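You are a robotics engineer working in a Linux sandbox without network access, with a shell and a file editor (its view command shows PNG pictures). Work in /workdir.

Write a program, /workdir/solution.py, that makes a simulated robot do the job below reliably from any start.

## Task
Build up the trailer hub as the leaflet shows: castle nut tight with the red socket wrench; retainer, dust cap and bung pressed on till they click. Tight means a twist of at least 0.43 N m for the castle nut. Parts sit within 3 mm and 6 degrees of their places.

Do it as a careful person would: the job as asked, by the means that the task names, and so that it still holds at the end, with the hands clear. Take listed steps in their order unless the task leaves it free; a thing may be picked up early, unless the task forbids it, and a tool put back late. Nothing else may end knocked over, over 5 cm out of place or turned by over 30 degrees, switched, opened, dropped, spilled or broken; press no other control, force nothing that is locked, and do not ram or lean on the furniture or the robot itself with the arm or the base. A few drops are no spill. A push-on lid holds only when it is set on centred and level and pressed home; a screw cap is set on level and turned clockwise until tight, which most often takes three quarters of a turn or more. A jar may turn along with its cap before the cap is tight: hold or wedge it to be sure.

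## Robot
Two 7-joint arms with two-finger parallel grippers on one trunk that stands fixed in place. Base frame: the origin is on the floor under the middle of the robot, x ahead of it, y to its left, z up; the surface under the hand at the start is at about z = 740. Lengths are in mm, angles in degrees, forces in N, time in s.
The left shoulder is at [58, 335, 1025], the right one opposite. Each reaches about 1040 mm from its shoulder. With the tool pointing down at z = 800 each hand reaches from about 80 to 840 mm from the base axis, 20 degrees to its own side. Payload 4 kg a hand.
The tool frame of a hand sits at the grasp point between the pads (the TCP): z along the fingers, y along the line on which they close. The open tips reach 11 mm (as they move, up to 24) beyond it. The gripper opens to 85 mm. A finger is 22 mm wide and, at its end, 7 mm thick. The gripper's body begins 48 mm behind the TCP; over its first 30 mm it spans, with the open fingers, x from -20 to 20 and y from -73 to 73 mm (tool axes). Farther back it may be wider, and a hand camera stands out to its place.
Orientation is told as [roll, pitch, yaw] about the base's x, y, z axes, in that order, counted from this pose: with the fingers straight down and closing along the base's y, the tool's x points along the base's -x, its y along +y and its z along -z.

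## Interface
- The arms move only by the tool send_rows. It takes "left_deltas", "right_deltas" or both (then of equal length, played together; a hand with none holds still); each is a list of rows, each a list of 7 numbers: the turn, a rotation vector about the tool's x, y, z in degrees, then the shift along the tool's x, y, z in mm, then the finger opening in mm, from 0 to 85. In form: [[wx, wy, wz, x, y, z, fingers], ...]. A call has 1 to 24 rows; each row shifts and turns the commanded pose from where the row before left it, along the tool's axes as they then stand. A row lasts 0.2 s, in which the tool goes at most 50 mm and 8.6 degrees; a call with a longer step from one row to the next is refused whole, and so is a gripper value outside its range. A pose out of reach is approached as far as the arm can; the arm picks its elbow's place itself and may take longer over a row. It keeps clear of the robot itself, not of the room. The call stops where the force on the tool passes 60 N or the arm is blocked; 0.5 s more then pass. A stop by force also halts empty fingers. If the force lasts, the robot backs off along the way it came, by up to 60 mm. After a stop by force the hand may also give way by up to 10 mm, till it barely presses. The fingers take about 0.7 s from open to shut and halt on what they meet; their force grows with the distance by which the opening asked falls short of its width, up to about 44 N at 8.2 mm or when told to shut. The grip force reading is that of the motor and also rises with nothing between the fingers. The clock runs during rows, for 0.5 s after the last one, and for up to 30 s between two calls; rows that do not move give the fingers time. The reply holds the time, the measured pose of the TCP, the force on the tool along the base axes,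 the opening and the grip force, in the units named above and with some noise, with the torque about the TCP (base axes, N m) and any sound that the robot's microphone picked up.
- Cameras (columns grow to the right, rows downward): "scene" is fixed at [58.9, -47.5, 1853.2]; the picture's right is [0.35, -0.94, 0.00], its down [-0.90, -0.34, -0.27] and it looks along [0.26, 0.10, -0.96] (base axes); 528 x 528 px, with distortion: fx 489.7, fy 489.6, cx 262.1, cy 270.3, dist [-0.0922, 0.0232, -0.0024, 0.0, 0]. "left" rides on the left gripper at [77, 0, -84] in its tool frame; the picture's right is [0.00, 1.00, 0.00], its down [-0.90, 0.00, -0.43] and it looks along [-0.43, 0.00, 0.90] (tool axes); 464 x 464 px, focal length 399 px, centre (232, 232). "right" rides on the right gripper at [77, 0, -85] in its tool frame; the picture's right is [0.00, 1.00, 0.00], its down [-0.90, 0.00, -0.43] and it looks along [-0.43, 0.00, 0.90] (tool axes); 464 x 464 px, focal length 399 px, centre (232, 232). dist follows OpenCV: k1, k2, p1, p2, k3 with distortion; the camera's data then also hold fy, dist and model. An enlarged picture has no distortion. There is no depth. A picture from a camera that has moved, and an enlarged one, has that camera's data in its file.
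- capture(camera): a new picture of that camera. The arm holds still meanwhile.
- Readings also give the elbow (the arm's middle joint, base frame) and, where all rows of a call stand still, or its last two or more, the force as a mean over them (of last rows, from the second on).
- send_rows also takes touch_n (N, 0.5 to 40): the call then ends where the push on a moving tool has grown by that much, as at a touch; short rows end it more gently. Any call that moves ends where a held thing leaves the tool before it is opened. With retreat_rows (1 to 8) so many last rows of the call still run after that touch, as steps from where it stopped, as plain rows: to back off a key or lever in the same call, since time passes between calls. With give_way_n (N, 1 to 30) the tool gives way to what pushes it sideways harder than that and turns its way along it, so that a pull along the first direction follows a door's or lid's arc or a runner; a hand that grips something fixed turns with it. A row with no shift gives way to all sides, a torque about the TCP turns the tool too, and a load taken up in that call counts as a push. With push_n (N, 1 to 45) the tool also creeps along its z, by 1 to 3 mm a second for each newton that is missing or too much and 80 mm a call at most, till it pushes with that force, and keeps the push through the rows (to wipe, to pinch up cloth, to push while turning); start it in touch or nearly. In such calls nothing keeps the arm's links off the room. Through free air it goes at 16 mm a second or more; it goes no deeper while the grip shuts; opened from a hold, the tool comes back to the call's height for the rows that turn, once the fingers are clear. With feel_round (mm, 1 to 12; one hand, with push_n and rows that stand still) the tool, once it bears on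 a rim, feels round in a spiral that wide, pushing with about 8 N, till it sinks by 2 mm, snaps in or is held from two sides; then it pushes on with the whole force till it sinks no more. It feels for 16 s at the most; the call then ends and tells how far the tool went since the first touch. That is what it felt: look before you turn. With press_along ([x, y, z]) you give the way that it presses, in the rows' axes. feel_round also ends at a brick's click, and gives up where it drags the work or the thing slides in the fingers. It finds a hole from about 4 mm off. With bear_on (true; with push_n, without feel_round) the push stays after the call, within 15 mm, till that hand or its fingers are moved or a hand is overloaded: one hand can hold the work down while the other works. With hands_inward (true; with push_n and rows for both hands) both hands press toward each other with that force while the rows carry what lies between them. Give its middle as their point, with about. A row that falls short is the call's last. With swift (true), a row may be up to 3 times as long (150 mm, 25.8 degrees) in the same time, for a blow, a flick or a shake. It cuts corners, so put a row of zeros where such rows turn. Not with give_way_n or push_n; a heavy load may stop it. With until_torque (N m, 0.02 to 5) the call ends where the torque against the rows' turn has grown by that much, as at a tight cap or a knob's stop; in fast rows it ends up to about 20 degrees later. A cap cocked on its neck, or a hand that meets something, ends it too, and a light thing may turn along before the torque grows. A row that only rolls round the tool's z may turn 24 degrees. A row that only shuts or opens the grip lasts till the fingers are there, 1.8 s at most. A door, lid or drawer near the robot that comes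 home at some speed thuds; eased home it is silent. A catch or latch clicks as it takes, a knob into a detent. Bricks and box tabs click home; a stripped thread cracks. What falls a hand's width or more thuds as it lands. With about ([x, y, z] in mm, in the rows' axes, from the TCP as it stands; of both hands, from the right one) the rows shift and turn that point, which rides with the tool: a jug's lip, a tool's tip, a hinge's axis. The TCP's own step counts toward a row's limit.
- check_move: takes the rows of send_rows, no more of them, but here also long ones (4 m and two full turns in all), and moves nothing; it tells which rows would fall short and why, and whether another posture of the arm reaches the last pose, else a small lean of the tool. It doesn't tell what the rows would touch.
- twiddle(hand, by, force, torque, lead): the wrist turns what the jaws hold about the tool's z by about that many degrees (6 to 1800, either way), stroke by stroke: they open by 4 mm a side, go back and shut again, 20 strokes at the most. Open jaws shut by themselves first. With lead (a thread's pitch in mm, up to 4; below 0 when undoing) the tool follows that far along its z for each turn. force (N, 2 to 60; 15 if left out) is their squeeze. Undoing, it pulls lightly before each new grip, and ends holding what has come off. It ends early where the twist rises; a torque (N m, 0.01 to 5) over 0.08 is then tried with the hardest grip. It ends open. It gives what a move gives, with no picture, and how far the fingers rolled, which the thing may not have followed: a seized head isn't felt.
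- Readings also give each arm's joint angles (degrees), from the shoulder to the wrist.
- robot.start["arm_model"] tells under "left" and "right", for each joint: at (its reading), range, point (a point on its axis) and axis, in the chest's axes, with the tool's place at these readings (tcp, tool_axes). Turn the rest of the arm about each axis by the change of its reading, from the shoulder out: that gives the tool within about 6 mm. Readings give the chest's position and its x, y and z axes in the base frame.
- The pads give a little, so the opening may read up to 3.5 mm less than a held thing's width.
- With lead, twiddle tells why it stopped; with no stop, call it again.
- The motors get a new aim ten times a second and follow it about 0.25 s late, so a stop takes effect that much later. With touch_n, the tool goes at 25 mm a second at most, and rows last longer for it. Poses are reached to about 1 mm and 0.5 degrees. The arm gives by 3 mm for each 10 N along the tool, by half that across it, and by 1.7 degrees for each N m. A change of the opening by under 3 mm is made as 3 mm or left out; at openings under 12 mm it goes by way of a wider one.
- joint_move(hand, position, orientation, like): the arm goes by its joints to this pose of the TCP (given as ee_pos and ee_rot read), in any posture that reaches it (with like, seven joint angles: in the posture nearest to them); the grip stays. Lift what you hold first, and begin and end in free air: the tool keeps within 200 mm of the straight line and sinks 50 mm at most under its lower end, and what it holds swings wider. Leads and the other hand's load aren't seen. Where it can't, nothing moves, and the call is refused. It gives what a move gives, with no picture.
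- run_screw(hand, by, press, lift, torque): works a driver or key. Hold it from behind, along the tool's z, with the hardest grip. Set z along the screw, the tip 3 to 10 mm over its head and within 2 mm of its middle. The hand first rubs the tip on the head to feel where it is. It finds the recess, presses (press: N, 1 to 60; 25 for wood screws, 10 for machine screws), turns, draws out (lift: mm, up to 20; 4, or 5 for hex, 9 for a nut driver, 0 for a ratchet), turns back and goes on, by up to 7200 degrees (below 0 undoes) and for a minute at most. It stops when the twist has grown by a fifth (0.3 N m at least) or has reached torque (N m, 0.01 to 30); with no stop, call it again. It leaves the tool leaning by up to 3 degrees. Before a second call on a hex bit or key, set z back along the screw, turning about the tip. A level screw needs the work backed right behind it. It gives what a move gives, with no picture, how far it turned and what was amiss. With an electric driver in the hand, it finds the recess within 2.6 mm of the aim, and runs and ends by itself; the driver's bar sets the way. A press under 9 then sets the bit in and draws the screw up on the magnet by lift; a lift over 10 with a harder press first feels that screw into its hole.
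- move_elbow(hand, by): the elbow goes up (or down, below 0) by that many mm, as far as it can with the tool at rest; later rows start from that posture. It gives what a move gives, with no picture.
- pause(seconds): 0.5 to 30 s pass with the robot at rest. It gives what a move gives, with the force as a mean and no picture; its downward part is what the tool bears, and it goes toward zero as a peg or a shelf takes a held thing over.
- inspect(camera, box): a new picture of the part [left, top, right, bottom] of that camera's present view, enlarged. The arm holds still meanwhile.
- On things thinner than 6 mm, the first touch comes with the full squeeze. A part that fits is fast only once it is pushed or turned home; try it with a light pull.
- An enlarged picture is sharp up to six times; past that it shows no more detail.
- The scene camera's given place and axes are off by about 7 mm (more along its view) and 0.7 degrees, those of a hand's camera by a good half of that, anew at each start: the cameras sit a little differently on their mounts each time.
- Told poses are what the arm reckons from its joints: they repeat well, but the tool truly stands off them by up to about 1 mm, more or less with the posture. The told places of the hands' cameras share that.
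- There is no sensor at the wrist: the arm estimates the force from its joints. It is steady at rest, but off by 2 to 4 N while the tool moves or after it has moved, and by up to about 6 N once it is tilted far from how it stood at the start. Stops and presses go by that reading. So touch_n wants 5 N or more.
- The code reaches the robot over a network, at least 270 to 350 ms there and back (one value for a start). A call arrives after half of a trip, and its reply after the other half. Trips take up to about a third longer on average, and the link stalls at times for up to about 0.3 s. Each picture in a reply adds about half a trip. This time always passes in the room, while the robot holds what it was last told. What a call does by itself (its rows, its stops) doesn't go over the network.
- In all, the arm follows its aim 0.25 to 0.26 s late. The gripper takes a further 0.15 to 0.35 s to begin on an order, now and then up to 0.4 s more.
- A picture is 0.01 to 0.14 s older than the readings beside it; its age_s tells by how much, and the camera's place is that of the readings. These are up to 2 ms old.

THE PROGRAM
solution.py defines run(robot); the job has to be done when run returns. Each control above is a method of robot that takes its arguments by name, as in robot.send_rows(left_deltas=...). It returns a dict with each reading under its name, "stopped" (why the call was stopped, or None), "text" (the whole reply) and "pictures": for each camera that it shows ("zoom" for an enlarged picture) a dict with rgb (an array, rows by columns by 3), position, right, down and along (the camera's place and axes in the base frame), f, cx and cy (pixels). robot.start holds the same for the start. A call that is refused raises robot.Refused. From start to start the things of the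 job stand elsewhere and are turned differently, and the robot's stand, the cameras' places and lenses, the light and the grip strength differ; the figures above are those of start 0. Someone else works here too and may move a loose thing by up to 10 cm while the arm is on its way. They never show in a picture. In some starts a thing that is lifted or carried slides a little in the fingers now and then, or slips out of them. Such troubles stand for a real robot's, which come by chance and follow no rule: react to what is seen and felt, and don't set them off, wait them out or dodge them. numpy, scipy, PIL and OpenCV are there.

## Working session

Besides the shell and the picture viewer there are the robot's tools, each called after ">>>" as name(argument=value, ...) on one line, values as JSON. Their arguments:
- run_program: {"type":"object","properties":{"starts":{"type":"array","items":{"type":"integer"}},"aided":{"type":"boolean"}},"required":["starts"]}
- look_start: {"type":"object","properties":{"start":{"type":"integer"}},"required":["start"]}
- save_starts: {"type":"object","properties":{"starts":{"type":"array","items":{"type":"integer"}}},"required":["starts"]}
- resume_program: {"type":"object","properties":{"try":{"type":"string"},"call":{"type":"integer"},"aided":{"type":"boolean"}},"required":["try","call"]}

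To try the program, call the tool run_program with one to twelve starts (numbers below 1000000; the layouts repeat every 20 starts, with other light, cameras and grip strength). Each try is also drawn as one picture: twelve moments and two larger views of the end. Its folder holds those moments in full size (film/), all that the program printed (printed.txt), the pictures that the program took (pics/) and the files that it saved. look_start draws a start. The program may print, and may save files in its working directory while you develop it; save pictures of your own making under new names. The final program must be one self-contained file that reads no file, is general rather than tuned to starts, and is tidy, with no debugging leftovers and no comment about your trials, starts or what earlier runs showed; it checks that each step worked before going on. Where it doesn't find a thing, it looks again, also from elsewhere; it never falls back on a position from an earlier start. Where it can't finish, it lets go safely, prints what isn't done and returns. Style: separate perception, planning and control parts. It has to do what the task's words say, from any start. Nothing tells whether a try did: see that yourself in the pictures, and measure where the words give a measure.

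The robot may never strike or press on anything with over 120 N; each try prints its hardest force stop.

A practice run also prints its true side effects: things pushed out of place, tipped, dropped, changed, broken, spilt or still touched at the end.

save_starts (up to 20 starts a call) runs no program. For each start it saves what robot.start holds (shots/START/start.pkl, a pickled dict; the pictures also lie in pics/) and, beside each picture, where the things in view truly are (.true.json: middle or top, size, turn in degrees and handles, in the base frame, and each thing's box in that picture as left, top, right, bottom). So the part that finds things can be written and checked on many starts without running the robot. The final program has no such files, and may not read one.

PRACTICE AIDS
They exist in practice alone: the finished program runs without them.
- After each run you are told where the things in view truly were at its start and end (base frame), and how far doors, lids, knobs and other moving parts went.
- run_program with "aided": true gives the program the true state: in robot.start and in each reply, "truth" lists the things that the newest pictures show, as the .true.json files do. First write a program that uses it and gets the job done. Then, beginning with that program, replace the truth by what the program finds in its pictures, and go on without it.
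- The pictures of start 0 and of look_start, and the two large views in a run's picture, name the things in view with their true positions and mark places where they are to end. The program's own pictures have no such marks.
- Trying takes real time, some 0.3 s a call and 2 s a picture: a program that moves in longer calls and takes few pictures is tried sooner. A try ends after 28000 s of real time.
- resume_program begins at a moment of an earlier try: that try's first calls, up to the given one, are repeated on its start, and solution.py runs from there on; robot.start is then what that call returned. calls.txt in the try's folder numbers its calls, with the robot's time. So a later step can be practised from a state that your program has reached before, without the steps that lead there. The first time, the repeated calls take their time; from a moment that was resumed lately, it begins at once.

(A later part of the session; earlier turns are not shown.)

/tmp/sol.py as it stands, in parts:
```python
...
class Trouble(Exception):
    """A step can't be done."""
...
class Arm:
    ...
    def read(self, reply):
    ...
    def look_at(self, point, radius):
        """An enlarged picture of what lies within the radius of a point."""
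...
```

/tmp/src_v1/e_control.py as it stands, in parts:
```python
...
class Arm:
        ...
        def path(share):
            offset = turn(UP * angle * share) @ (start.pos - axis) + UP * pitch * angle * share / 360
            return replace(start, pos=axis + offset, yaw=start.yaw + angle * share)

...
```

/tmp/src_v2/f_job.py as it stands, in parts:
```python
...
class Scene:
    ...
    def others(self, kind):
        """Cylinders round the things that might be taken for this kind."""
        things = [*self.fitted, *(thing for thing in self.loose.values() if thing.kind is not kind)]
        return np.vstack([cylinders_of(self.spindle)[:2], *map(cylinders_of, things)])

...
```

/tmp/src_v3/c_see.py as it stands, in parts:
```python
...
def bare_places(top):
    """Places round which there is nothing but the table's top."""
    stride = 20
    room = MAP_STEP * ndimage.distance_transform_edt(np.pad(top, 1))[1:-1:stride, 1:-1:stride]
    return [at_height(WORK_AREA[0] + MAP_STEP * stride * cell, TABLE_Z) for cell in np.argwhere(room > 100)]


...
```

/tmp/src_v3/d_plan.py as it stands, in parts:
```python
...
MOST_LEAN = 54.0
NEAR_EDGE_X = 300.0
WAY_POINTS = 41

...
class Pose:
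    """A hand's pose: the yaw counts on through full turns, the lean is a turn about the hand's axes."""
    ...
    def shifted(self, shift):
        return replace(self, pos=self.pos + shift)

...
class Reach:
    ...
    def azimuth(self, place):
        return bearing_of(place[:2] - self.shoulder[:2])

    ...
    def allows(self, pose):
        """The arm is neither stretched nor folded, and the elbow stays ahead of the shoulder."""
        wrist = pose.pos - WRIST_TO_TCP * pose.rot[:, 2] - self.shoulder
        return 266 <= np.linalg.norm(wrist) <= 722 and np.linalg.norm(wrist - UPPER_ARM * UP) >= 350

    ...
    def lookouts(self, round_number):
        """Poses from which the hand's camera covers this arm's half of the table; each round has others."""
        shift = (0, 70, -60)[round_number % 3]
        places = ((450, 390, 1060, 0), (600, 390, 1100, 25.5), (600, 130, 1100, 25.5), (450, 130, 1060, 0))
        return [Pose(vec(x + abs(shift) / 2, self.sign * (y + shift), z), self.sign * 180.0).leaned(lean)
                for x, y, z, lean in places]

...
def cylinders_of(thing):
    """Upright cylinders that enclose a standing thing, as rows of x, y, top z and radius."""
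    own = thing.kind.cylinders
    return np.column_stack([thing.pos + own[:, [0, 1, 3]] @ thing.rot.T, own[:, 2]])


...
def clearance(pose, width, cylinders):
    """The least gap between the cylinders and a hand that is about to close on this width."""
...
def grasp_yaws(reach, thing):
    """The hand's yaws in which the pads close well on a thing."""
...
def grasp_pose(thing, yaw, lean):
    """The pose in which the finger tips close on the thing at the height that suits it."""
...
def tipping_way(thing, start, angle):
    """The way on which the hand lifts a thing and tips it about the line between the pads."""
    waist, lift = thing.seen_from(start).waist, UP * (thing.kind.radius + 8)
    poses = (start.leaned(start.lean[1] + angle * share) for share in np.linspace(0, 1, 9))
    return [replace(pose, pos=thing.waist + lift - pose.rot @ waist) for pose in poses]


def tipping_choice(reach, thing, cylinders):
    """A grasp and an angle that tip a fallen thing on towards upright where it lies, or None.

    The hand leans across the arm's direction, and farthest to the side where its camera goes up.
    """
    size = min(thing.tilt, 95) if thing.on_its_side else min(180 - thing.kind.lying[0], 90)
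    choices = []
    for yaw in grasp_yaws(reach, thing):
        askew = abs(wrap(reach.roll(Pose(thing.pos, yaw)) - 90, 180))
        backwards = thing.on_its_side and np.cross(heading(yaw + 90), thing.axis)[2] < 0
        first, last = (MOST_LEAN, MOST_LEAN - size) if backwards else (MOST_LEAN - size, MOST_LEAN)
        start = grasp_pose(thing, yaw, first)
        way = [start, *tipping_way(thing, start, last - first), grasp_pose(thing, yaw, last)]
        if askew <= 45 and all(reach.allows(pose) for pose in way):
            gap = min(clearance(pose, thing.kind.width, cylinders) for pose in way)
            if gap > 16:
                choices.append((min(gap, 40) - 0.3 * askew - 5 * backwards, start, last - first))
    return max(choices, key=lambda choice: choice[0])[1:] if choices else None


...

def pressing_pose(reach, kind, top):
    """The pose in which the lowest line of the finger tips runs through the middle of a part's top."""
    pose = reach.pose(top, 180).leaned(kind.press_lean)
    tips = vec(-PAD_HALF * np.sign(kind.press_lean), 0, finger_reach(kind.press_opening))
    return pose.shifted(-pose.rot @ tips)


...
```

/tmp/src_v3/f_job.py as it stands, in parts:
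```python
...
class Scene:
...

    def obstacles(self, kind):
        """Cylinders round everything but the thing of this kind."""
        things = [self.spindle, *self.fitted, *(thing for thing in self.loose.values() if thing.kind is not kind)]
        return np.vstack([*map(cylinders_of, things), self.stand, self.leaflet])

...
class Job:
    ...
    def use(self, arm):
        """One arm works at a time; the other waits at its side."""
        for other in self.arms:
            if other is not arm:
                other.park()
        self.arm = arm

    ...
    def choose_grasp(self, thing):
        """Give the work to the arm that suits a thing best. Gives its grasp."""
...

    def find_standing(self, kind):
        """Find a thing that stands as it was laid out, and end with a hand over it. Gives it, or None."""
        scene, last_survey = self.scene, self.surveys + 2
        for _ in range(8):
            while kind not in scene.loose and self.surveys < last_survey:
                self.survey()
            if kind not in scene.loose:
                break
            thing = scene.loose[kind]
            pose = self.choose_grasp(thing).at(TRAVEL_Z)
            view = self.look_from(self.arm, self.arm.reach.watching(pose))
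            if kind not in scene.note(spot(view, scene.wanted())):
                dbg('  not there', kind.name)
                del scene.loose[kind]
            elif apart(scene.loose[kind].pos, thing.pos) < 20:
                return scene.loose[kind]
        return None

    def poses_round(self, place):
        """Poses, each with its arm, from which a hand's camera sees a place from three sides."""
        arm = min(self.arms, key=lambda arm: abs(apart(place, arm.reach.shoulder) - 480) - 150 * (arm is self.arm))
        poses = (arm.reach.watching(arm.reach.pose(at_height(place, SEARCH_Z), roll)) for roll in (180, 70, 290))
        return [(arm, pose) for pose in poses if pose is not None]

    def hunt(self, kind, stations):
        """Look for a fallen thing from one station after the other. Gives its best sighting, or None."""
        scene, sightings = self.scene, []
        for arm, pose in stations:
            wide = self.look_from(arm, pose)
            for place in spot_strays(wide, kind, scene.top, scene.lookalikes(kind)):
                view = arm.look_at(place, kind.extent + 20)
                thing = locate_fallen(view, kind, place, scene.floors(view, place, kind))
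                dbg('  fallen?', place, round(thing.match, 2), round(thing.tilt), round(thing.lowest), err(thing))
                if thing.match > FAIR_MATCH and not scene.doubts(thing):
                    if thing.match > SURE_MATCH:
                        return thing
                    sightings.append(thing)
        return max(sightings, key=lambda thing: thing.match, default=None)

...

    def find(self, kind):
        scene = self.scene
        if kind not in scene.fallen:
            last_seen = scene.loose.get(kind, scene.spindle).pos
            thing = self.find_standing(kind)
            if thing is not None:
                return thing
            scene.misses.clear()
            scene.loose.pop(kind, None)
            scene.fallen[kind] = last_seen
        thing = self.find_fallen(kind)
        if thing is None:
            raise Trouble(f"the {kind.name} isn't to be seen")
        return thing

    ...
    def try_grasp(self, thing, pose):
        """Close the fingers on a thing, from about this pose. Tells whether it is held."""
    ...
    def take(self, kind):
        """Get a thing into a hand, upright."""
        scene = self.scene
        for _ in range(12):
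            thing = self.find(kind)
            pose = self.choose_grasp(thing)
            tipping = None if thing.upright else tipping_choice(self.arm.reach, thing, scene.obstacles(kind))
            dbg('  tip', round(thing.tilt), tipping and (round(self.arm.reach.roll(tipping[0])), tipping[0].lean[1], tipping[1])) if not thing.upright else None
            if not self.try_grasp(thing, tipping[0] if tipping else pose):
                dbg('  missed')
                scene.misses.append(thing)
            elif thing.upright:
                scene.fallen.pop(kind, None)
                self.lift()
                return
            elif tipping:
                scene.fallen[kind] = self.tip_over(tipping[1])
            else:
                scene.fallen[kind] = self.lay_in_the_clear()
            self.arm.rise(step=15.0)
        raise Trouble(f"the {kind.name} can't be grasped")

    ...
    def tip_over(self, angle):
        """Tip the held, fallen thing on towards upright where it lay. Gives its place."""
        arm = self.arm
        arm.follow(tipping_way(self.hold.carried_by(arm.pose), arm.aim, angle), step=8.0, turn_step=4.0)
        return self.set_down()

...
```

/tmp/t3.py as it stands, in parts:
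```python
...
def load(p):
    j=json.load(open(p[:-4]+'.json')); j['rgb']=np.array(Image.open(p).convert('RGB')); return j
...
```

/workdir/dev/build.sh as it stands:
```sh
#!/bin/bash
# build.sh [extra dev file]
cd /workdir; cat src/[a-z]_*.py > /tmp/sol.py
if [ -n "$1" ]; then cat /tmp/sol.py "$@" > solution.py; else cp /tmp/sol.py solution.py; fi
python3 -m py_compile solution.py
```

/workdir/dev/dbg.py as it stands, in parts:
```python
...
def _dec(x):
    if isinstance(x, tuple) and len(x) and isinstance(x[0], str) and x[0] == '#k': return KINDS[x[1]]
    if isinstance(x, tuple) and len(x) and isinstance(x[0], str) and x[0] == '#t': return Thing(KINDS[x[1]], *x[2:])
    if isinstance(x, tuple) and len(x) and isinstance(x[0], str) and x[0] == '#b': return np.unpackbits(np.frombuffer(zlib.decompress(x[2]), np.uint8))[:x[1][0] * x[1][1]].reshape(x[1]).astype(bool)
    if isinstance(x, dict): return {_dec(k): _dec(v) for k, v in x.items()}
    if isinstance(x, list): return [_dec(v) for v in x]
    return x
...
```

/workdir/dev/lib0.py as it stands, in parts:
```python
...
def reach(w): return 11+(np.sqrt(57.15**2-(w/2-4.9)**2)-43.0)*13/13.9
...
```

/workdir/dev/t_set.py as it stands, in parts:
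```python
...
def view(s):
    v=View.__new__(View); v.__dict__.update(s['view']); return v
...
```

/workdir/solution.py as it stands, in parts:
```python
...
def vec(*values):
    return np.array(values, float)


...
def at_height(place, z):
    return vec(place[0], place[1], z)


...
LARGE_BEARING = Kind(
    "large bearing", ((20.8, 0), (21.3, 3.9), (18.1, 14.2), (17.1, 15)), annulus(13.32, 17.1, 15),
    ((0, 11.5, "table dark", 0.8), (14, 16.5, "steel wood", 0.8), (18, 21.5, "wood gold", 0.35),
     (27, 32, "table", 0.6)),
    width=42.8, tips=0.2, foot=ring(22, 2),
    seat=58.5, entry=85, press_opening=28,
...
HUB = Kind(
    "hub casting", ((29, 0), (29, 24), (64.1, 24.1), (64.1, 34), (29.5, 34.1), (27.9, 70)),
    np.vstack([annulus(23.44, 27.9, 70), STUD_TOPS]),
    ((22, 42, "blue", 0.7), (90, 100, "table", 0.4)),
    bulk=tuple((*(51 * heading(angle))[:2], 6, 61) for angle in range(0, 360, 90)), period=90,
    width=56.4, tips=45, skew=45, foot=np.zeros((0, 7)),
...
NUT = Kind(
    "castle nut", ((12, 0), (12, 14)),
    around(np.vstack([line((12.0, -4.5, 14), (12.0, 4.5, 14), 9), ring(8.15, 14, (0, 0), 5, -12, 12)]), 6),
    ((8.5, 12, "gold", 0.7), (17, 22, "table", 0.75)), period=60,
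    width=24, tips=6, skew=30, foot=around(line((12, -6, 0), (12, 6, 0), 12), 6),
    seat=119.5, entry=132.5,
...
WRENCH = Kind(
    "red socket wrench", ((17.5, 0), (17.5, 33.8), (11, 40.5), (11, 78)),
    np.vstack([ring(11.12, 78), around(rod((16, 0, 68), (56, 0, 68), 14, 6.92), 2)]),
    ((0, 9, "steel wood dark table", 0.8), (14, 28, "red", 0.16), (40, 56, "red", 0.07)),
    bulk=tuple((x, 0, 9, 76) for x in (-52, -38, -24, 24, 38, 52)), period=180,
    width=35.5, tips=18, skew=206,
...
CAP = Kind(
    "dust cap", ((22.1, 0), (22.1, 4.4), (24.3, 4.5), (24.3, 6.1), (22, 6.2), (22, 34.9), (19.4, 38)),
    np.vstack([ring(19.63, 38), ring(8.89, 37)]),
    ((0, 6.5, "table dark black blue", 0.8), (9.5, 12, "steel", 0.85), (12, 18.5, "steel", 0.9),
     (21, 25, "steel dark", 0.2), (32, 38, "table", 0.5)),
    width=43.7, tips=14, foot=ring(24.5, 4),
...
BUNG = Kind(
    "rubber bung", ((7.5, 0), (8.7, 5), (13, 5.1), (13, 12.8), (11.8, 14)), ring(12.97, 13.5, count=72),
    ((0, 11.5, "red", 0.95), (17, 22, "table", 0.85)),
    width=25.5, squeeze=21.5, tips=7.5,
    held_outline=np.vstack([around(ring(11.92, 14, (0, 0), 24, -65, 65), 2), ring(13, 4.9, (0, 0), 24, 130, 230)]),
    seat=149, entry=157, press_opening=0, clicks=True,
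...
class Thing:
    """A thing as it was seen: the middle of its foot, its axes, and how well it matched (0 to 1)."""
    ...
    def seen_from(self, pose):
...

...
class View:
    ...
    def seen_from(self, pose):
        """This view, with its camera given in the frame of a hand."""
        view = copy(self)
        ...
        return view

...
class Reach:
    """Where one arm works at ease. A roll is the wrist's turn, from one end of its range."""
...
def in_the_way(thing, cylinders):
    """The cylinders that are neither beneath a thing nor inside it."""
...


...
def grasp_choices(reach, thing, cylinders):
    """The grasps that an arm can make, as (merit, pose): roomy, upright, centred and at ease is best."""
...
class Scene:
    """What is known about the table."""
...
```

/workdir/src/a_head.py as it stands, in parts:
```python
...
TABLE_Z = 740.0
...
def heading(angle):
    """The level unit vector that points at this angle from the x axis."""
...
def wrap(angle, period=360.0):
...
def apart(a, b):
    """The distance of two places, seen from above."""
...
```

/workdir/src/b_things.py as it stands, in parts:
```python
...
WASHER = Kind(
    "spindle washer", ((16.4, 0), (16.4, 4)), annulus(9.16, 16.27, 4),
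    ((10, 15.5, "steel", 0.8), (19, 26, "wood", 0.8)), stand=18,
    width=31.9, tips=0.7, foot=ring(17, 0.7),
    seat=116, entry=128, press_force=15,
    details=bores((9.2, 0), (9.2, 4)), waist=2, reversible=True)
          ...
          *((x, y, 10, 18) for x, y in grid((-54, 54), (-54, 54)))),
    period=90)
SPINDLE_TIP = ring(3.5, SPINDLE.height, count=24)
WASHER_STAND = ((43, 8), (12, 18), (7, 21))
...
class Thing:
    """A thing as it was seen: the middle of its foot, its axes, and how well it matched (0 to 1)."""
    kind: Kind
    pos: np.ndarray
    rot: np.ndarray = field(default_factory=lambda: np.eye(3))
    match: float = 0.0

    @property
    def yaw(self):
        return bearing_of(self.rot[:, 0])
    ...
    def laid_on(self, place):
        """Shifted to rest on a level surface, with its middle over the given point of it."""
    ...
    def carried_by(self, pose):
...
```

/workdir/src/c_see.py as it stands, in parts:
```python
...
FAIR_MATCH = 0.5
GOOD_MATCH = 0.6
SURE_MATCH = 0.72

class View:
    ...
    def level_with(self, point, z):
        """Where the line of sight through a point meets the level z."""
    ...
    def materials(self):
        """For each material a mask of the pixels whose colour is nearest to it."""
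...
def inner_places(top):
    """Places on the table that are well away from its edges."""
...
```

```bash
cd /workdir; sed -n 300,600p src/f_job.py; cat dev/dbg.py; cat dev/x3.py; cat dev/res.py
```

```text
                scene.fallen[kind] = self.tip_over(tipping[1])
            else:
                scene.fallen[kind] = self.lay_in_the_clear()
            self.arm.rise(step=15.0)
        raise Trouble(f"the {kind.name} can't be grasped")

    def lift(self):
        self.arm.move(self.arm.aim.shifted(CARRY_GAP * UP), step=8.0)

    def tip_over(self, angle):
        """Tip the held, fallen thing on towards upright where it lay. Gives its place."""
        arm = self.arm
        arm.follow(tipping_way(self.hold.carried_by(arm.pose), arm.aim, angle), step=8.0, turn_step=4.0)
        return self.set_down()

    def lay_in_the_clear(self):
        """Lay the held, fallen thing where there is room to tip it. Gives its place."""
        arm, kind = self.arm, self.hold.kind
        pose = tipping_spot(arm.reach, self.hold, arm.pose, self.scene.obstacles(kind), bare_places(self.scene.top))
        if pose is None:
            raise Trouble(f"there is no room to set the {kind.name} upright")
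        self.lift()
        self.carry_to(pose.shifted(CARRY_GAP * UP))
        return self.set_down()

    def check_hold(self):
        """See how the held thing lies in the fingers now."""
        arm, kind = self.arm, self.hold.kind
        if arm.opening < (kind.squeeze or kind.width) - 6:
            raise Slipped()
        carried = self.hold.carried_by(arm.pose)
        view = arm.look() if kind.height > 50 else arm.look_at(carried.top, kind.width / 2 + 10)
        seen = locate_held(view.seen_from(arm.pose), self.hold, arm.opening)
        dbg('  hold', round(seen.match, 2), seen.pos - self.hold.pos, err(seen.carried_by(arm.pose)))
        if seen.match > GOOD_MATCH:
            self.hold = seen
        elif kind.squeeze and seen.match < 0.3:
            raise Slipped()

    def carry_to(self, pose):
        arm, scene = self.arm, self.scene
        obstacles = scene.obstacles(self.hold.kind)
        if any(kind not in scene.loose and kind is not self.hold.kind for kind in scene.wanted()):
            obstacles = np.vstack([obstacles, (*pose.pos[:2], TABLE_Z + WRENCH.height, 1000)])
        way = carrying_way(arm.reach, self.hold, arm.aim, pose, obstacles)
        dbg('  carry', [round(p.pos[2]) for p in way[::3]])
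        steps = np.interp([self.hold.carried_by(pose).lowest - TABLE_Z for pose in way], (25, 70), (15, 35))
        if arm.follow(way, step=steps) or np.linalg.norm(arm.pose.pos - way[-1].pos) > 10:
            dbg('  carry fell short', arm.pose.pos, arm.joints)
            arm.travel(way[-1].at(max(way[-1].pos[2], TRAVEL_Z)))
            arm.move(way[-1], step=15.0)

    def let_go(self):
        """Open the fingers. Gives the place that the thing had in them."""
        arm, thing = self.arm, self.hold.carried_by(self.arm.pose)
        self.hold, arm.carrying = None, False
        arm.set_fingers(thing.kind.width + 12)
        return thing.middle

    def set_down(self):
        """Lower the held thing till it touches, let it go and draw the hand back. Gives its place."""
        arm = self.arm
        drop = self.hold.carried_by(arm.pose).lowest - TABLE_Z + 8
        arm.feel_to(arm.aim.shifted(-drop * UP), touch=6.0, step=2.0)
        dbg('  set down', round(self.hold.carried_by(arm.pose).lowest - TABLE_Z, 1), arm.force)
        place = self.let_go()
        arm.move(arm.aim.shifted(-40 * arm.aim.rot[:, 2]), step=10.0)
        return place

    def put_back(self):
        """Stand the held thing where it was first taken from, turned as it was."""
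        arm, home = self.arm, self.homes[self.hold.kind]
        yaw = arm.reach.nearest_yaw(home.pos, home.yaw - skew_of(self.hold), 360)
        self.carry_to(carrying_pose(self.hold, home.pos + CARRY_GAP * UP, yaw))
        self.check_hold()
        arm.settle(carrying_pose(self.hold, home.pos + 12 * UP, yaw), within=0.7)
        self.set_down()
        self.scene.loose[home.kind] = home
        arm.rise(step=15.0)

    # ---- fitting things on the spindle

    @property
    def held_height(self):
        return self.hold.carried_by(self.arm.pose).pos[2] - TABLE_Z

    def lower_onto_spindle(self, yaw=None, roll=180.0):
        """Lower the held thing as far as it goes by itself, turned to `yaw` if that matters."""
        arm, kind = self.arm, self.hold.kind

        def over_spindle(gap):
            hand_yaw = arm.reach.pose(self.axis, roll).yaw
            if yaw is not None:
                period = NUT.period if kind is WRENCH else kind.period
                hand_yaw = arm.reach.nearest_yaw(self.axis, yaw - skew_of(self.hold), period, roll)
            return carrying_pose(self.hold, at_height(self.axis, self.scene.stack_top + gap), hand_yaw)

        self.carry_to(over_spindle(CARRY_GAP))
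        for _ in range(3):
            self.check_hold()
            start = over_spindle(6)
            arm.settle(start)
            lowest = start.pos[2] - (self.held_height - kind.seat) - 4
            end = start.at(max(lowest, self.scene.spindle.top[2] - PALM_DEPTH))
            arm.feel_to(end)
            dbg('  lowered', round(self.held_height, 1), arm.pose.pos - start.pos, arm.force)
            for width in (2.0, 4.0):
                if self.held_height > kind.entry:
                    arm.feel_for_hole(width)
                    arm.feel_to(arm.aim.at(end.pos[2]))
                    dbg('  felt', round(self.held_height, 1), arm.pose.pos - start.pos, arm.force)
            if self.held_height <= kind.entry:
                return
            arm.rise(start.pos[2] + 10, step=10.0)
        raise WontFit(f"the {kind.name} doesn't go onto the spindle")

    def see_on_spindle(self, kind):
        """Look at the part that was put on last."""
        arm = self.arm
        top = TABLE_Z + kind.seat + kind.height
        z = max(self.scene.stack_top, top) + 45
        arm.rise(z, step=15.0)
        arm.asked_opening = 85.0
        arm.move(Pose(at_height(self.axis, z), arm.aim.yaw))
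        seen = locate_on_spindle(arm.look_at(at_height(self.axis, top + 5), kind.extent + 10), kind, self.axis)
        dbg('  seen', round(seen.match, 2), 'over seat', round(seen.pos[2] - TABLE_Z - kind.seat, 1), 'tilt', round(seen.tilt), err(seen))
        return seen

    def put_on(self, kind):
        """Get a part onto the spindle, also if it falls on the way."""
        for _ in range(7):
            try:
                self.take(kind)
                self.arm.clicked = False
                if kind is NUT:
                    self.lower_onto_spindle(roll=self.arm.reach.wound_up)
                    self.start_nut()
                else:
                    self.lower_onto_spindle(self.scene.spindle.yaw + 45 if kind is HUB else None)
            except Slipped:
                dbg('  SLIPPED', self.arm.pose.pos, self.arm.opening)
            place = self.let_go()
            if apart(place, self.axis) < NEAR_SPINDLE:
                seen = self.see_on_spindle(kind)
                if seen.match > GOOD_MATCH and seen.pos[2] - TABLE_Z < kind.entry + 2:
                    return
            self.scene.fallen[kind] = place
        raise Trouble(f"the {kind.name} keeps falling")

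    def press_home(self, kind, force):
        """Press a part down with the finger tips. Gives how far over its seat it ends."""
        arm = self.arm
        top = at_height(self.axis, TABLE_Z + kind.seat + kind.height)
        home = pressing_pose(arm.reach, kind, top)
        start = home.shifted(UP * (max(self.scene.stack_top - top[2], 0) + 12))
        arm.asked_opening = kind.press_opening
        arm.move(start)
        arm.settle(start)
        arm.feel_to(home.shifted(-3 * UP), touch=6.0)
        left = arm.press(force, until_click=kind.clicks) - home.pos[2]
        arm.rise(start.pos[2], step=15.0)
        return left

    def seat(self, kind):
        """Press a part home, and see that it sits there."""
        for force in (kind.press_force, 46.0, 53.0, 53.0):
            left = self.press_home(kind, force)
            dbg('  left', round(left, 1))
            if self.arm.clicked if kind.clicks else left < SEAT_SLACK:
                seen = self.see_on_spindle(kind)
                if seen.match > FAIR_MATCH:
                    return seen
        raise Trouble(f"the {kind.name} doesn't go home")

    def start_nut(self):
        """Give the nut its first turn while it is still held level."""
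        arm = self.arm
        arm.move(arm.aim.shifted(-0.5 * UP))
        arm.turn_about(self.hold.carried_by(arm.pose).pos, -arm.clockwise_room(), THREAD_PITCH)
        dbg('  started', round(self.held_height, 1), arm.force, arm.twist)

    def run_nut_down(self):
        """Turn the nut down its thread with the fingers, till it is about to meet the washer."""
        arm = self.arm
        for _ in range(6):
            seen = self.see_on_spindle(NUT)
            gap = seen.pos[2] - TABLE_Z - NUT.seat
            if gap < SEAT_SLACK:
                return seen
            yaw = arm.reach.nearest_yaw(self.axis, seen.yaw - NUT.skew, NUT.period)
            pose = grasp_pose(Thing(NUT, at_height(self.axis, seen.pos[2])), yaw, 0.0)
            arm.asked_opening = NUT.width + 12
            arm.move(pose.shifted(25 * UP))
            arm.settle(pose.shifted(25 * UP))
            arm.feel_to(pose)
            arm.settle(pose)
            arm.twiddle(np.clip(360 * (gap - 1) / THREAD_PITCH, 180, 1080))
        raise Trouble("the castle nut doesn't run down its thread")

    def fit(self, kind):
        self.put_on(kind)
        seen = self.run_nut_down() if kind is NUT else self.seat(kind)
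        self.scene.fitted.append(Thing(kind, at_height(self.axis, TABLE_Z + kind.seat), turn(UP * seen.yaw)))

    # ---- the wrench

    def pull_wrench(self):
        """Turn the wrench clockwise as far as the wrist goes, or till the nut is tight. Tells which."""
        arm = self.arm
        socket, idle = self.hold.carried_by(arm.pose).pos, arm.steady_twist()
        twist, nudges = 0.0, 0
        while arm.clockwise_room() > 3 and twist < TIGHT_TWIST:
            if nudges:
                nudges -= 1
                arm.turn_about(socket, -1.0)
            elif arm.turn_about(socket, -min(arm.clockwise_room(), 19), turn_step=0.8,
                                until_torque=TIGHT_TWIST - twist):
                nudges = 4
            twist = arm.steady_twist() - idle
            dbg('  turned', round(arm.pose.yaw, 1), round(twist, 2), nudges)
        arm.turn_about(socket, 1.5 + 2.5 * max(twist, 0))
        dbg('  eased', round(arm.pose.yaw, 1), round(arm.twist - idle, 2), arm.force)
        return twist >= TIGHT_TWIST

    def work_wrench(self):
        """Set the held wrench on the nut and pull, stroke after stroke, till the nut is tight."""
        arm = self.arm
        for _ in range(4):
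            if self.nut_is_tight:
                return
            self.lower_onto_spindle(self.nut_yaw, arm.reach.wound_up)
            arm.move(arm.aim.shifted(0.7 * UP))
            self.nut_is_tight = self.pull_wrench()
            self.nut_yaw = self.hold.carried_by(arm.pose).yaw - 2.0
            arm.rise(arm.pose.pos[2] + 40, step=8.0)
            self.check_hold()

    def wrench_is_home(self):
        home = self.homes[WRENCH]
        return locate(self.arm.look_at(home.top, WRENCH.extent + 15), home, 12).match > FAIR_MATCH

    def tighten_nut(self):
        """Tighten the nut with the wrench, and stand the wrench where it was."""
        for _ in range(7):
            if WRENCH not in self.scene.fallen and not self.nut_is_tight:
                self.nut_yaw = self.see_on_spindle(NUT).yaw
            try:
                self.take(WRENCH)
                with suppress(WontFit):
                    self.work_wrench()
                self.put_back()
            except Slipped:
                dbg('  SLIPPED', self.arm.pose.pos, self.arm.opening)
                self.scene.fallen[WRENCH] = self.let_go()
                continue
            if not self.wrench_is_home():
                self.scene.fallen[WRENCH] = self.scene.loose.pop(WRENCH).pos
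            elif self.nut_is_tight:
                return
        raise Trouble("the wrench can't be put back" if self.nut_is_tight else "the castle nut doesn't get tight")

    # ---- the whole

    def steps(self):
        """The steps of the leaflet, each with its name."""
        steps = [(f"fit the {kind.name}", partial(self.fit, kind)) for kind in PARTS]
        steps.insert(PARTS.index(NUT) + 1, ("tighten the castle nut and put the wrench back", self.tighten_nut))
        return [("find the spindle", self.prepare), *steps]

    def stand_down(self, refused):
        """Put down whatever is held, and take both hands out of the way."""
        if self.hold is not None:
            for put_down in (self.put_back, self.set_down):
                with suppress(Trouble, refused):
                    put_down()
                    break
        if self.hold is not None:
            self.let_go()
        for arm in sorted(self.arms, key=lambda arm: arm is not self.arm):
            with suppress(Trouble, refused):
                arm.park()


def run(robot):
    job = Job(robot)
    steps = job.steps()
    try:
        while steps:
            dbg('==', steps[0][0])
            steps[0][1]()
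            del steps[0]
        print("The hub is built up.")
    except (Trouble, robot.Refused) as trouble:
        dbg(traceback.format_exc())
        print(f"Stopped: {trouble}. Not done: {'; '.join(name for name, _ in steps)}.")
    job.stand_down(robot.Refused)


# ---------------- development only
import pickle, traceback, io, base64, zlib
np.set_printoptions(precision=1, suppress=True, linewidth=220, legacy='1.25')
VERBOSE = False
TRUTH = {}; CLOCK = [0, 0]; LOG = []; CK = {}
OUT = io.StringIO()
def dbg(*a): print('%4.0f' % CLOCK[0], *[round(x, 2) if isinstance(x, float) else x for x in a], file=OUT)
def tru(kind):
    t = TRUTH.get(kind.name)
    return t and (t['centre'], t['yaw'], t['tilt'])
def err(thing):
    t = TRUTH.get(thing.kind.name)
    if not t: return ''
    e = thing.pos + thing.axis * thing.kind.height / 2 - t['centre']
    return 'e(%.1f %.1f %.1f%s t%d)' % (*e, ' y%.0f' % wrap(thing.yaw - t['yaw'] + 45 * (thing.kind is HUB), thing.kind.period) if thing.kind.period else '', t['tilt'])
class Spy:
    def __init__(s, r): s.r = r; s.start = r.start; s.Refused = r.Refused
    def __getattr__(s, n):
        def f(**k):
            CLOCK[1] += 1
            r = getattr(s.r, n)(**k)
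            CLOCK[0] = r.get('time', CLOCK[0])
            if r.get('pictures'):
                for t in r.get('truth', []): TRUTH[t['name']] = t
            h = [l for l in r.get('text', '').splitlines() if l.startswith('heard')]
            if h: dbg('   ', h)
            return r
        return f
def _rec(name):
    f = globals()[name]
    def g(view, *a):
        LOG.append((name, {k: v for k, v in view.__dict__.items() if k in ('rgb', 'focal', 'centre', 'pos', 'rot')},
                    [(x.kind.name, x.pos, x.rot) if isinstance(x, Thing) else x.name if isinstance(x, Kind) else x for x in a], dict(TRUTH), CLOCK[0]))
        return f(view, *a)
    globals()[name] = g
_rec('locate_held'); _rec('locate_on_spindle'); _rec('locate_fallen')
KINDS = {k.name: k for k in LOOSE + (SPINDLE,)}
def _enc(x):
    if isinstance(x, Kind): return ('#k', x.name)
    if isinstance(x, Thing): return ('#t', x.kind.name, x.pos, x.rot, x.match)
    if isinstance(x, dict): return {_enc(k): _enc(v) for k, v in x.items()}
    if isinstance(x, list): return [_enc(v) for v in x]
    if isinstance(x, np.ndarray) and x.dtype == bool: return ('#b', x.shape, zlib.compress(np.packbits(x).tobytes()))
    return x
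def _dec(x):
    if isinstance(x, tuple) and len(x) and isinstance(x[0], str) and x[0] == '#k': return KINDS[x[1]]
    if isinstance(x, tuple) and len(x) and isinstance(x[0], str) and x[0] == '#t': return Thing(KINDS[x[1]], *x[2:])
    if isinstance(x, tuple) and len(x) and isinstance(x[0], str) and x[0] == '#b': return np.unpackbits(np.frombuffer(zlib.decompress(x[2]), np.uint8))[:x[1][0] * x[1][1]].reshape(x[1]).astype(bool)
    if isinstance(x, dict): return {_dec(k): _dec(v) for k, v in x.items()}
    if isinstance(x, list): return [_dec(v) for v in x]
    return x
def checkpoint(job, label):
    while label in CK: label += '+'
    CK[label] = pickle.dumps(dict(call=CLOCK[1], t=CLOCK[0], scene=_enc(job.scene.__dict__), side=job.arm.side,
        job=_enc({k: v for k, v in job.__dict__.items() if k not in ('arms', 'arm', 'scene', 'robot')}),
        arms=[dict(correction=a.correction, asked_opening=a.asked_opening, carrying=a.carrying) for a in job.arms]))
def _ck(name):
    f = getattr(Job, name)
    def g(job, *a, **k):
        kind = a[0] if a and isinstance(a[0], Kind) else job.hold.kind if job.hold else None
        checkpoint(job, name + ('_' + kind.name.replace(' ', '_') if kind else ''))
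        return f(job, *a, **k)
    setattr(Job, name, g)
for _n in ('fit', 'tighten_nut', 'lower_onto_spindle', 'seat', 'run_nut_down', 'put_back', 'pull_wrench'): _ck(_n)
def restore(robot, blob):
    st = pickle.loads(base64.b64decode(blob)); CLOCK[1] = st['call']
    s = dict(robot.pause(seconds=0.5)); s['pictures'] = {}
    for side in ('left', 'right'): s['pictures'][side] = robot.capture(camera=side)['pictures'][side]
    robot.start = s
    job = Job(robot); job.arm = job.arms[st['side'] == 'right']
    job.scene.__dict__.update(_dec(st['scene'])); job.__dict__.update(_dec(st['job']))
    for a, d in zip(job.arms, st['arms']): a.__dict__.update(d)
    return job
main = run
def run(robot):
    try: main(Spy(robot))
    except Exception: print(traceback.format_exc()[-400:]); dbg(traceback.format_exc())
    open('dbg.txt', 'w').write(OUT.getvalue())
    pickle.dump(LOG, open('log.pkl', 'wb')); pickle.dump(CK, open('ck.pkl', 'wb'))
RNG = None; DROP = [False]
_way = carrying_way
def drop_on_way(job, pose):
    arm = job.arm; kind = job.hold.kind
    way = _way(arm.reach, job.hold, arm.aim, pose, job.scene.obstacles(kind))
    high = [i for i, p in enumerate(way) if job.hold.carried_by(p).lowest > 830 and apart(p.pos, job.axis) > 12]
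    i = int(RNG.choice(high))
    arm.follow(way[:i + 1], step=30.0)
    p = arm.aim.shifted(10 * UP); lean = RNG.uniform(-30, 45) * (0.3 if kind in (HUB, WRENCH) else 1)
    arm.move(arm.reach.eased(p.leaned(lean)) or p)
    dbg('DROP', kind.name, 'r', round(apart(arm.pose.pos, job.axis)), 'h', round(job.hold.carried_by(arm.pose).lowest - 740), 'lean', round(arm.pose.lean[1]))
    place = job.let_go(); job.scene.fallen[kind] = place
    arm.move(arm.reach.eased(Pose(arm.aim.pos + 20 * UP, arm.aim.yaw)) or arm.aim)
def cycle(job, kind):
    job.take(kind); arm = job.arm
    drop_on_way(job, carrying_pose(job.hold, at_height(job.axis, job.scene.stack_top + 20), arm.aim.yaw - arm.reach.azimuth(arm.aim.pos) + arm.reach.azimuth(job.axis)))
def late(job, kinds):
    for kind in kinds:
        dbg('==', kind.name); checkpoint(job, 'cycle_' + kind.name.replace(' ', '_'))
        try:
            cycle(job, kind); checkpoint(job, 'dropped_' + kind.name.replace(' ', '_')); t0 = CLOCK[0]
            job.take(kind); job.arm.look(); job.check_hold()
            dbg('RECOVERED', kind.name, round(CLOCK[0] - t0), tru(kind))
            job.put_back()
        except Trouble as e:
            dbg('FAILED', kind.name, repr(e), tru(kind)); print('FAILED', kind.name, repr(e))
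            if job.hold: job.let_go()
            job.arm.rise(); job.scene.fallen[kind] = job.scene.spindle.pos
def main(robot):
    global RNG
    RNG = np.random.default_rng(int(abs(robot.start['left_ee_pos'][0]) * 10) + 1)
    job = Job(robot); job.prepare()
    for kind in (SEAL, LARGE_BEARING, HUB, SMALL_BEARING):
        dbg('==', kind.name); cycle(job, kind); t0 = CLOCK[0]; job.fit(kind); dbg('RECOVERED', kind.name, round(CLOCK[0] - t0), tru(kind))
    late(job, (WASHER, NUT, RETAINER, CAP, BUNG, WRENCH))
# res.py RUN [label [experiment.py]]: list checkpoints, or build a resuming solution.py
import sys, glob, pickle, base64, subprocess
d = glob.glob('/workdir/runs/%s*' % sys.argv[1])[0]; ck = pickle.load(open(d + '/ck.pkl', 'rb'))
if len(sys.argv) < 3:
    print([(k, pickle.loads(v)['call'], round(pickle.loads(v)['t'])) for k, v in ck.items()]); sys.exit()
v = ck[sys.argv[2]]
open('/tmp/blob.py', 'w').write('BLOB = %r\ndef main(robot): exp(restore(robot, BLOB))\n' % base64.b64encode(v))
subprocess.run(['/workdir/dev/build.sh', 'dev/dbg.py', '/tmp/blob.py', sys.argv[3] if len(sys.argv) > 3 else 'dev/x1.py'])
print(d, 'call', pickle.loads(v)['call'], 't', pickle.loads(v)['t'])
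```

```bash
cd /workdir; cat dev/mkset.py; cat dev/t_set.py; ls dev runs; cat /tmp/t4.py 2>/dev/null | head -40
```

```text
# collect pictures of fallen things (and of false candidates) in one file
from logs import *
S=[]
def pack(v): return {k:v.__dict__[k] for k in ('rgb','focal','centre','pos','rot')}
seen=set()
for run,v,a,tr,t in entries('0[3-9]*','locate_fallen'):
    k,place=a[0],a[1]; floors=a[2] if len(a)>2 and isinstance(a[2],list) else [740.]
    key=(run,k.name,tuple(np.round(place/6)),tuple(np.round(v.pos/20)))
    if key in seen: continue
    seen.add(key); S.append(dict(run=run,t=t,view=pack(v),kind=k.name,place=place,floors=floors,truth=tr.get(k.name)))
for run,v,a,tr,t in entries('03[678]*','zoom'):
    g=a[0]; k=g.kind
    if run.startswith('036') and k is not RETAINER and k is not NUT: continue
    place=g.pos+g.axis*k.height*k.colour_share
    if k is LARGE_BEARING:
        m=v.materials['steel']; c=ndimage.center_of_mass(m); d=v.rot@vec((c[1]-v.centre[0])/v.focal,(c[0]-v.centre[1])/v.focal,1); place=v.level_with(v.pos+d,750)
    S.append(dict(run=run,t=t,view=pack(v),kind=k.name,place=place,floors=[740.],truth=dict(centre=list(place),tilt=round(g.tilt),yaw=0,rough=True)))
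pickle.dump(S,open('/tmp/fallen.pkl','wb')); print(len(S))
from logs import *
import sys,time,multiprocessing as mp
S=pickle.load(open('/tmp/fallen.pkl','rb'))
def view(s):
    v=View.__new__(View); v.__dict__.update(s['view']); return v
def positive(s):
    v=view(s); T=s['truth']
    return bool(T) and T['centre'][2]>700 and np.linalg.norm(v.project(vec(*T['centre']))-v.project(s['place']))/v.pixels_per_mm(s['place'])<(22 if s['kind'][:3] not in('red','hub') else 45)
def one(i):
    s=S[i]; v=view(s); t0=time.process_time(); f=locate_fallen(v,KINDS[s['kind']],s['place'],s['floors'])
    return i,f.pos,f.rot,f.match,time.process_time()-t0
if __name__=='__main__':
    mode=sys.argv[1]; kinds=sys.argv[2].split(',') if len(sys.argv)>2 else ['']
    idx=[i for i,s in enumerate(S) if positive(s)==(mode=='pos') and any(s['kind'].startswith(k) for k in kinds)]
    cv2.setNumThreads(1)
    with mp.Pool(2) as P: R=P.map(one,idx,1)
    if mode=='neg': print(len(R),np.round(sorted(r[3] for r in R)[::-1][:40],2).tolist()); R=sorted(R,key=lambda r:-r[3])[:18]
    ims=[];lab=[]
    for i,pos,rot,m,dt in R:
        s=S[i]; v=view(s); f=Thing(KINDS[s['kind']],pos,rot,m); T=s['truth']
        if mode=='pos': print(i,s['run'][:3],s['kind'][:9],round(s['t']),'m %.2f'%m,'tilt',round(f.tilt),'/',T['tilt'],'' if T.get('rough') else f.middle-T['centre'],'%.1fs'%dt)
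        ims.append(draw(v,telling_edges(v,f),[f],220)); lab.append('%d %s %d %.2f'%(i,s['kind'][:7],f.tilt,m))
    sheet(ims,8 if len(ims)>18 else 6,'/tmp/h.png',lab)
dev:
build.sh
collect.py
ctl.py
dbg.py
lib0.py
logs.py
mkset.py
mont.py
res.py
t_bung.py
t_cal.py
t_close.py
t_dims.py
t_fall.py
t_fp.py
t_held.py
t_mat.py
t_neg.py
t_prof.py
t_prof2.py
t_set.py
t_spot.py
t_table.py
t_wr.py
vis.py
x1.py
x2.py
x3.py

runs:
002_start0
003_start4
004_start4
005_start4
006_start4
007_start4
008_start4
009_start4
010_start4
011_start4
012_start4
013_start4
014_start4
015_start4
016_start4
017_start4
018_start4
019_start0
019_start16
020_start4
021_start100
021_start121
021_start142
021_start163
021_start185
021_start207
021_start228
021_start249
021_start271
021_start292
021_start314
021_start338
022_start4
023_start4
024_start4
025_start4
026_start4
027_start4
028_start4
029_start4
030_start4
031_start4
032_start4
033_start0
033_start1
033_start2
033_start3
033_start5
033_start6
033_start7
033_start8
034_start7
035_start5
036_start7
037_start7
038_start7
039_start2
039_start5
039_start6
039_start9
040_start0
040_start1
040_start3
import sys; sys.path.insert(0,'/workdir/dev')
from t_set import *
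ims=[]
for i in map(int,sys.argv[1].split(',')):
    s=S[i]; v=view(s); f=locate_fallen(v,KINDS[s['kind']],s['place'],s['floors'])
    ol=telling_edges(v,f); size=620; k=size/v.rgb.shape[0]
    im=cv2.resize(v.rgb,None,fx=k,fy=k,interpolation=cv2.INTER_CUBIC).copy()
    slack=max(0.8,0.3*v.pixels_per_mm(f.top)); tg,nr,found=nearest_edges(v,ol,f,2*slack); px=v.project(trace(v,ol,f)[0]); ok=found&(np.abs(((px-tg)*nr).sum(1))<slack)
    for p,o in zip((px+0.5)*k,ok): cv2.circle(im,(int(p[0]),int(p[1])),1,(0,255,0) if o else (255,0,255),-1)
    ims.append(im); print(i,f.match,v.rgb.shape)
sheet(ims,3,'/tmp/h2.png')
```

```bash
cd /workdir; python3 - <<'EOF'
import re
def sub(path, old, new, count=1):
    s=open(path).read(); assert s.count(old)>=1, (path, old[:60]); open(path,'w').write(s.replace(old,new,count))
# things
sub('src/b_things.py', '''    period=90)
SPINDLE_TIP''', '''    period=90, materials="dark black")
SPINDLE_TIP''')
sub('src/b_things.py', 'its axes, and how well it matched (0 to 1)."""', 'its axes, and how well it matched the picture."""')
sub('src/c_see.py', 'SURE_MATCH = 0.72', 'SURE_MATCH = 0.8')
# planning
s=open('src/d_plan.py').read()
a=s.index('def tipping_choice('); b=s.index('def pressing_pose(')
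s=s[:a]+'''def tipping_choices(reach, thing, cylinders):
    """The ways to tip a fallen thing on towards upright where it lies, as (gap, merit, grasp, angle).

    The hand leans across the arm's direction, and farthest to the side where its camera goes up.
    """
    size = min(thing.tilt, 95) if thing.on_its_side else min(180 - thing.kind.lying[-1][0], 90)
    choices = []
    for yaw in grasp_yaws(reach, thing):
        askew = abs(wrap(reach.roll(Pose(thing.pos, yaw)) - 90, 180))
        along_it = thing.on_its_side and np.cross(heading(yaw + 90), thing.axis)[2] < 0
        if askew > 45 or (size < MOST_LEAN + 5 and not along_it):
            continue
        first = min(size, MOST_LEAN) if along_it else MOST_LEAN - size
        angle = -size if along_it else size
        start = grasp_pose(thing, yaw, first)
        way = [start, *tipping_way(thing, start, angle), grasp_pose(thing, yaw, first + angle)]
        if all(reach.allows(pose) for pose in way):
            gap = min(clearance(pose, thing.kind.width, cylinders) for pose in way)
            choices.append((gap, min(gap, 40) - 0.3 * askew - 5 * along_it, start, angle))
    return choices


def tipping_spot(reach, hold, near, cylinders, places):
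    """A pose, not far off, that lays a held, fallen thing where there is most room to tip it."""
    spots = []
    for place in places:
        if 380 < apart(place, reach.shoulder) < 580 and abs(reach.azimuth(place)) < 65:
            room = (np.linalg.norm(cylinders[:, :2] - place[:2], axis=1) - cylinders[:, 3]).min() - hold.kind.extent
            for roll in (90, 270):
                pose = reach.pose(place, roll)
                carried = hold.carried_by(pose)
                laid = carried.laid_on(place)
                gaps = [gap for gap, *_ in tipping_choices(reach, laid, cylinders)] if room > 25 else []
                merit = (min(max(gaps, default=0), 36) + 0.3 * min(room, 70) - 0.02 * apart(place, near.pos)
                         - 0.01 * abs(roll - reach.roll(near)))
                spots.append((merit, pose.shifted(laid.pos - carried.pos)))
    return max(spots, key=lambda entry: entry[0], default=(0, near))[1]


'''+s[b:]
s=s.replace('NEAR_EDGE_X = 300.0\n','TIPPING_GAP = 16.0\nNEAR_EDGE_X = 300.0\n')
open('src/d_plan.py','w').write(s)

s=open('src/f_job.py').read()
a=s.index('    def obstacles(self, kind):'); b=s.index('    @property\n    def stack_top')
s=s[:a]+'''    def others(self, kind):
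        return [self.spindle, *self.fitted, *(thing for thing in self.loose.values() if thing.kind is not kind)]

    def obstacles(self, kind):
        """Cylinders round everything but the thing of this kind."""
        return np.vstack([*map(cylinders_of, self.others(kind)), self.stand, self.leaflet])

    def lookalikes(self, kind):
        """Cylinders round everything else, each with a fifth value: whether it has the kind's colours."""
        def shares(materials):
            return not set(materials.split()).isdisjoint(kind.materials.split())

        def marked(cylinders, materials):
            slim = cylinders[:, 3] < 25
            return np.column_stack([cylinders, shares(materials) | (slim & shares("steel dark"))])

        return np.vstack([*(marked(cylinders_of(thing), thing.kind.materials) for thing in self.others(kind)),
                          marked(self.stand[:0] if kind is WASHER else self.stand, "wood gold"),
                          marked(self.leaflet, kind.materials)])

    def floors(self, view, place, kind):
        """The levels on which a thing may lie that a view shows at a place."""
        levels = [TABLE_Z]
        cylinders = np.vstack([*map(cylinders_of, self.others(kind)), self.stand])
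        for *middle, z, radius in sorted(cylinders, key=lambda cylinder: cylinder[2]):
            if apart(view.level_with(place, z + kind.height / 2), middle) < radius + 5 and z > levels[-1] + 4:
                levels.append(z)
        return levels

'''+s[b:]
s=s.replace("view = arm.look_at(place, kind.extent + 20)","view = arm.look_at(place, 1.3 * kind.extent + 18)")
a=s.index('        for _ in range(3):\n            thing = self.hunt(kind, self.poses_round'); b=s.index('    def find(self, kind):')
s=s[:a]+'''        for least in (GOOD_MATCH, FAIR_MATCH, FAIR_MATCH, FAIR_MATCH):
            near = self.hunt(kind, self.poses_round(scene.fallen[kind]))
            if near is not None and near.match > least:
                scene.fallen[kind] = near.middle
                return near
            sightings = [thing for thing in (near, self.hunt(kind, self.lookouts())) if thing is not None]
            if sightings:
                scene.fallen[kind] = max(sightings, key=lambda thing: thing.match).middle
            else:
                scene.misses.clear()
        return None

'''+s[b:]
s=s.replace('''            last_seen = scene.loose.get(kind, scene.spindle).pos
            thing = self.find_standing(kind)
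            if thing is not None:
                return thing
            scene.misses.clear()
            scene.loose.pop(kind, None)
            scene.fallen[kind] = last_seen
''','''            last_seen = scene.loose.get(kind)
            thing = self.find_standing(kind)
            if thing is not None:
                return thing
            if last_seen is not None:
                self.homes.setdefault(kind, last_seen)
            scene.misses.clear()
            scene.loose.pop(kind, None)
            scene.fallen[kind] = (last_seen or scene.spindle).pos
''')
s=s.replace('''    def find_standing(self, kind):''','''    def choose_tipping(self, thing):
        """Give the work to an arm that can tip a fallen thing where it lies. Gives its grasp and angle, or None."""
        if thing.tilt < 30 or thing.lowest > TABLE_Z + 4:
            return None
        obstacles = self.scene.obstacles(thing.kind)
        choices = [(merit + 15 * (arm is self.arm), arm, grasp, angle) for arm in self.arms
                   for gap, merit, grasp, angle in tipping_choices(arm.reach, thing, obstacles) if gap > TIPPING_GAP]
        if not choices:
            return None
        _, arm, grasp, angle = max(choices, key=lambda choice: choice[0])
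        dbg('  tip', arm.side, round(thing.tilt), 'roll', round(arm.reach.roll(grasp)), grasp.lean[1], angle)
        self.use(arm)
        return grasp, angle

    def find_standing(self, kind):''')
a=s.index('            pose = self.choose_grasp(thing)\n            tipping'); b=s.index("                dbg('  missed')")
s=s[:a]+'''            pose, angle = self.choose_tipping(thing) or (self.choose_grasp(thing), None)
            if not self.try_grasp(thing, pose):
'''+s[b:]
s=s.replace('''            elif tipping:
                scene.fallen[kind] = self.tip_over(tipping[1])''','''            elif angle is not None:
                scene.fallen[kind] = self.tip_over(angle)''')
s=s.replace('''        pose = tipping_spot(arm.reach, self.hold, arm.pose, self.scene.obstacles(kind), bare_places(self.scene.top))
        if pose is None:
            raise Trouble(f"there is no room to set the {kind.name} upright")
''','''        pose = tipping_spot(arm.reach, self.hold, arm.pose, self.scene.obstacles(kind), inner_places(self.scene.top))
''')
open('src/f_job.py','w').write(s)
EOF
cat dev/logs.py; sed -n 1,30p dev/t_spot.py
```

```text
import sys, glob, pickle, numpy as np, cv2
sys.path.insert(0, '/tmp'); import importlib, sol
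from sol import *
sol.dbg = lambda *a: None
np.set_printoptions(precision=1, suppress=True, linewidth=220, legacy='1.25')
KINDS = {k.name: k for k in LOOSE + (SPINDLE,)}
def entries(pattern, name):
    for d in sorted(glob.glob('/workdir/runs/%s' % pattern)):
        try: log = pickle.load(open(d + '/log.pkl', 'rb'))
        except Exception: continue
        for e in log:
            if e[0] != name: continue
            v = View.__new__(View); v.__dict__.update(e[1])
            a = [Thing(KINDS[x[0]], x[1], x[2]) if isinstance(x, tuple) and isinstance(x[0], str) else KINDS[x] if isinstance(x, str) else x for x in e[2]]
            yield d.split('/')[-1], v, a, e[3], e[4]
def draw(v, outline, things, size=400):
    k = size / v.rgb.shape[0]; im = cv2.resize(v.rgb, None, fx=k, fy=k, interpolation=cv2.INTER_AREA if k < 1 else cv2.INTER_CUBIC).copy()
    for t, c in zip(things, ((0, 255, 0), (255, 0, 255), (255, 255, 0))):
        for p in (v.project(trace(v, outline, t)[0]) + 0.5) * k: cv2.circle(im, (int(p[0]), int(p[1])), 1, c, -1)
    return im
def sheet(ims, cols, out, labels=None):
    if labels:
        for im, l in zip(ims, labels): cv2.putText(im, l, (3, 14), 0, 0.45, (255, 255, 0), 1)
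    ims = ims + [ims[0] * 0] * (-len(ims) % cols)
    cv2.imwrite(out, np.vstack([np.hstack(ims[i:i + cols]) for i in range(0, len(ims), cols)])[..., ::-1])
import sys,pickle,glob,time; sys.path.insert(0,'/tmp')
from sol import *
np.set_printoptions(precision=1,suppress=True,linewidth=200)
import collections
good=collections.defaultdict(list); bad=collections.defaultdict(list)
for f in sorted(glob.glob('/workdir/runs/021_*/log.pkl')):
    d=pickle.load(open(f,'rb')); T=dict(d['T']); T['spindle']={'centre':[*d['S'],0]}
    best={}
    t0=time.time()
    for l in d['log']:
        if l['tag']!='survey': continue
        v=View(l['pic'])
        for t in spot(v,LOOSE+(SPINDLE,)):
            n=t.kind.name
            if n in T and apart(t.pos,T[n]['centre'])<12: best[n]=max(best.get(n,0),t.match)
            else:
                o=[m for m in T if apart(t.pos,T[m]['centre'])<20]
                bad[n].append((round(t.match,2),o[0][:8] if o else str(t.pos[:2]),f.split('start')[1][:3]))
    for n in T:
        if 'leaf' not in n: good[n].append(round(best.get(n,0),2))
    print(f,time.time()-t0)
for n in good: print(n,[float(x) for x in good[n]],'\n    ',[(float(a),b,c) for a,b,c in sorted(bad[n])[::-1][:5]])
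```

```bash
cd /workdir; dev/build.sh dev/dbg.py && cp -r src /tmp/src_v4 && cat > /tmp/t_plan.py <<'EOF'
import sys,pickle,glob,time; sys.path.insert(0,'/workdir')
import solution as S
from solution import *
d=glob.glob('/workdir/runs/040_start3')[0]; ck=pickle.load(open(d+'/ck.pkl','rb')); print(list(ck))
st=pickle.loads(ck[list(ck)[1]]); sc=Scene(); sc.__dict__.update(S._dec(st['scene']))
sc.top=ndimage.binary_fill_holes(sc.top)
for kind,tilt,spin in ((LARGE_BEARING,107.5,0),(WRENCH,54.7,0),(WRENCH,98.4,85),(CAP,180,0),(BUNG,44,0),(HUB,60,0),(NUT,90,0)):
  for sign in (1,-1):
    r=Reach(sign); rot=Rotation.from_euler('zyz',[spin,tilt,30],degrees=True).as_matrix()
    th=Thing(kind,vec(0,0,0),rot).laid_on(at_height(sc.spindle.pos+vec(-20,130*sign,0),740))
    ob=sc.obstacles(kind); ch=grasp_choices(r,th,in_the_way(th,ob)); m,pose=max(ch,key=lambda c:c[0])
    t0=time.time(); p=tipping_spot(r,th.seen_from(pose),pose,ob,inner_places(sc.top))
    laid=th.seen_from(pose).carried_by(p)
    print(kind.name,tilt,sign,'here',[(round(g),round(m),s.lean[1],a) for g,m,s,a in tipping_choices(r,th,ob)],'spot',p.pos,round(r.roll(p)),[(round(g),s.lean[1],a) for g,m,s,a in tipping_choices(r,laid,ob)],round(time.time()-t0,1))
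  print(sc.lookalikes(kind)[:,4].sum(), len(sc.lookalikes(kind)))
EOF
OMP_NUM_THREADS=1 python3 /tmp/t_plan.py
```

```text
['fit_grease_seal']Traceback (most recent call last):
  File "/tmp/t_plan.py", line 5, in <module>
    st=pickle.loads(ck[list(ck)[1]]); sc=Scene(); sc.__dict__.update(S._dec(st['scene']))
                       ~~~~~~~~^^^
IndexError: list index out of range
```

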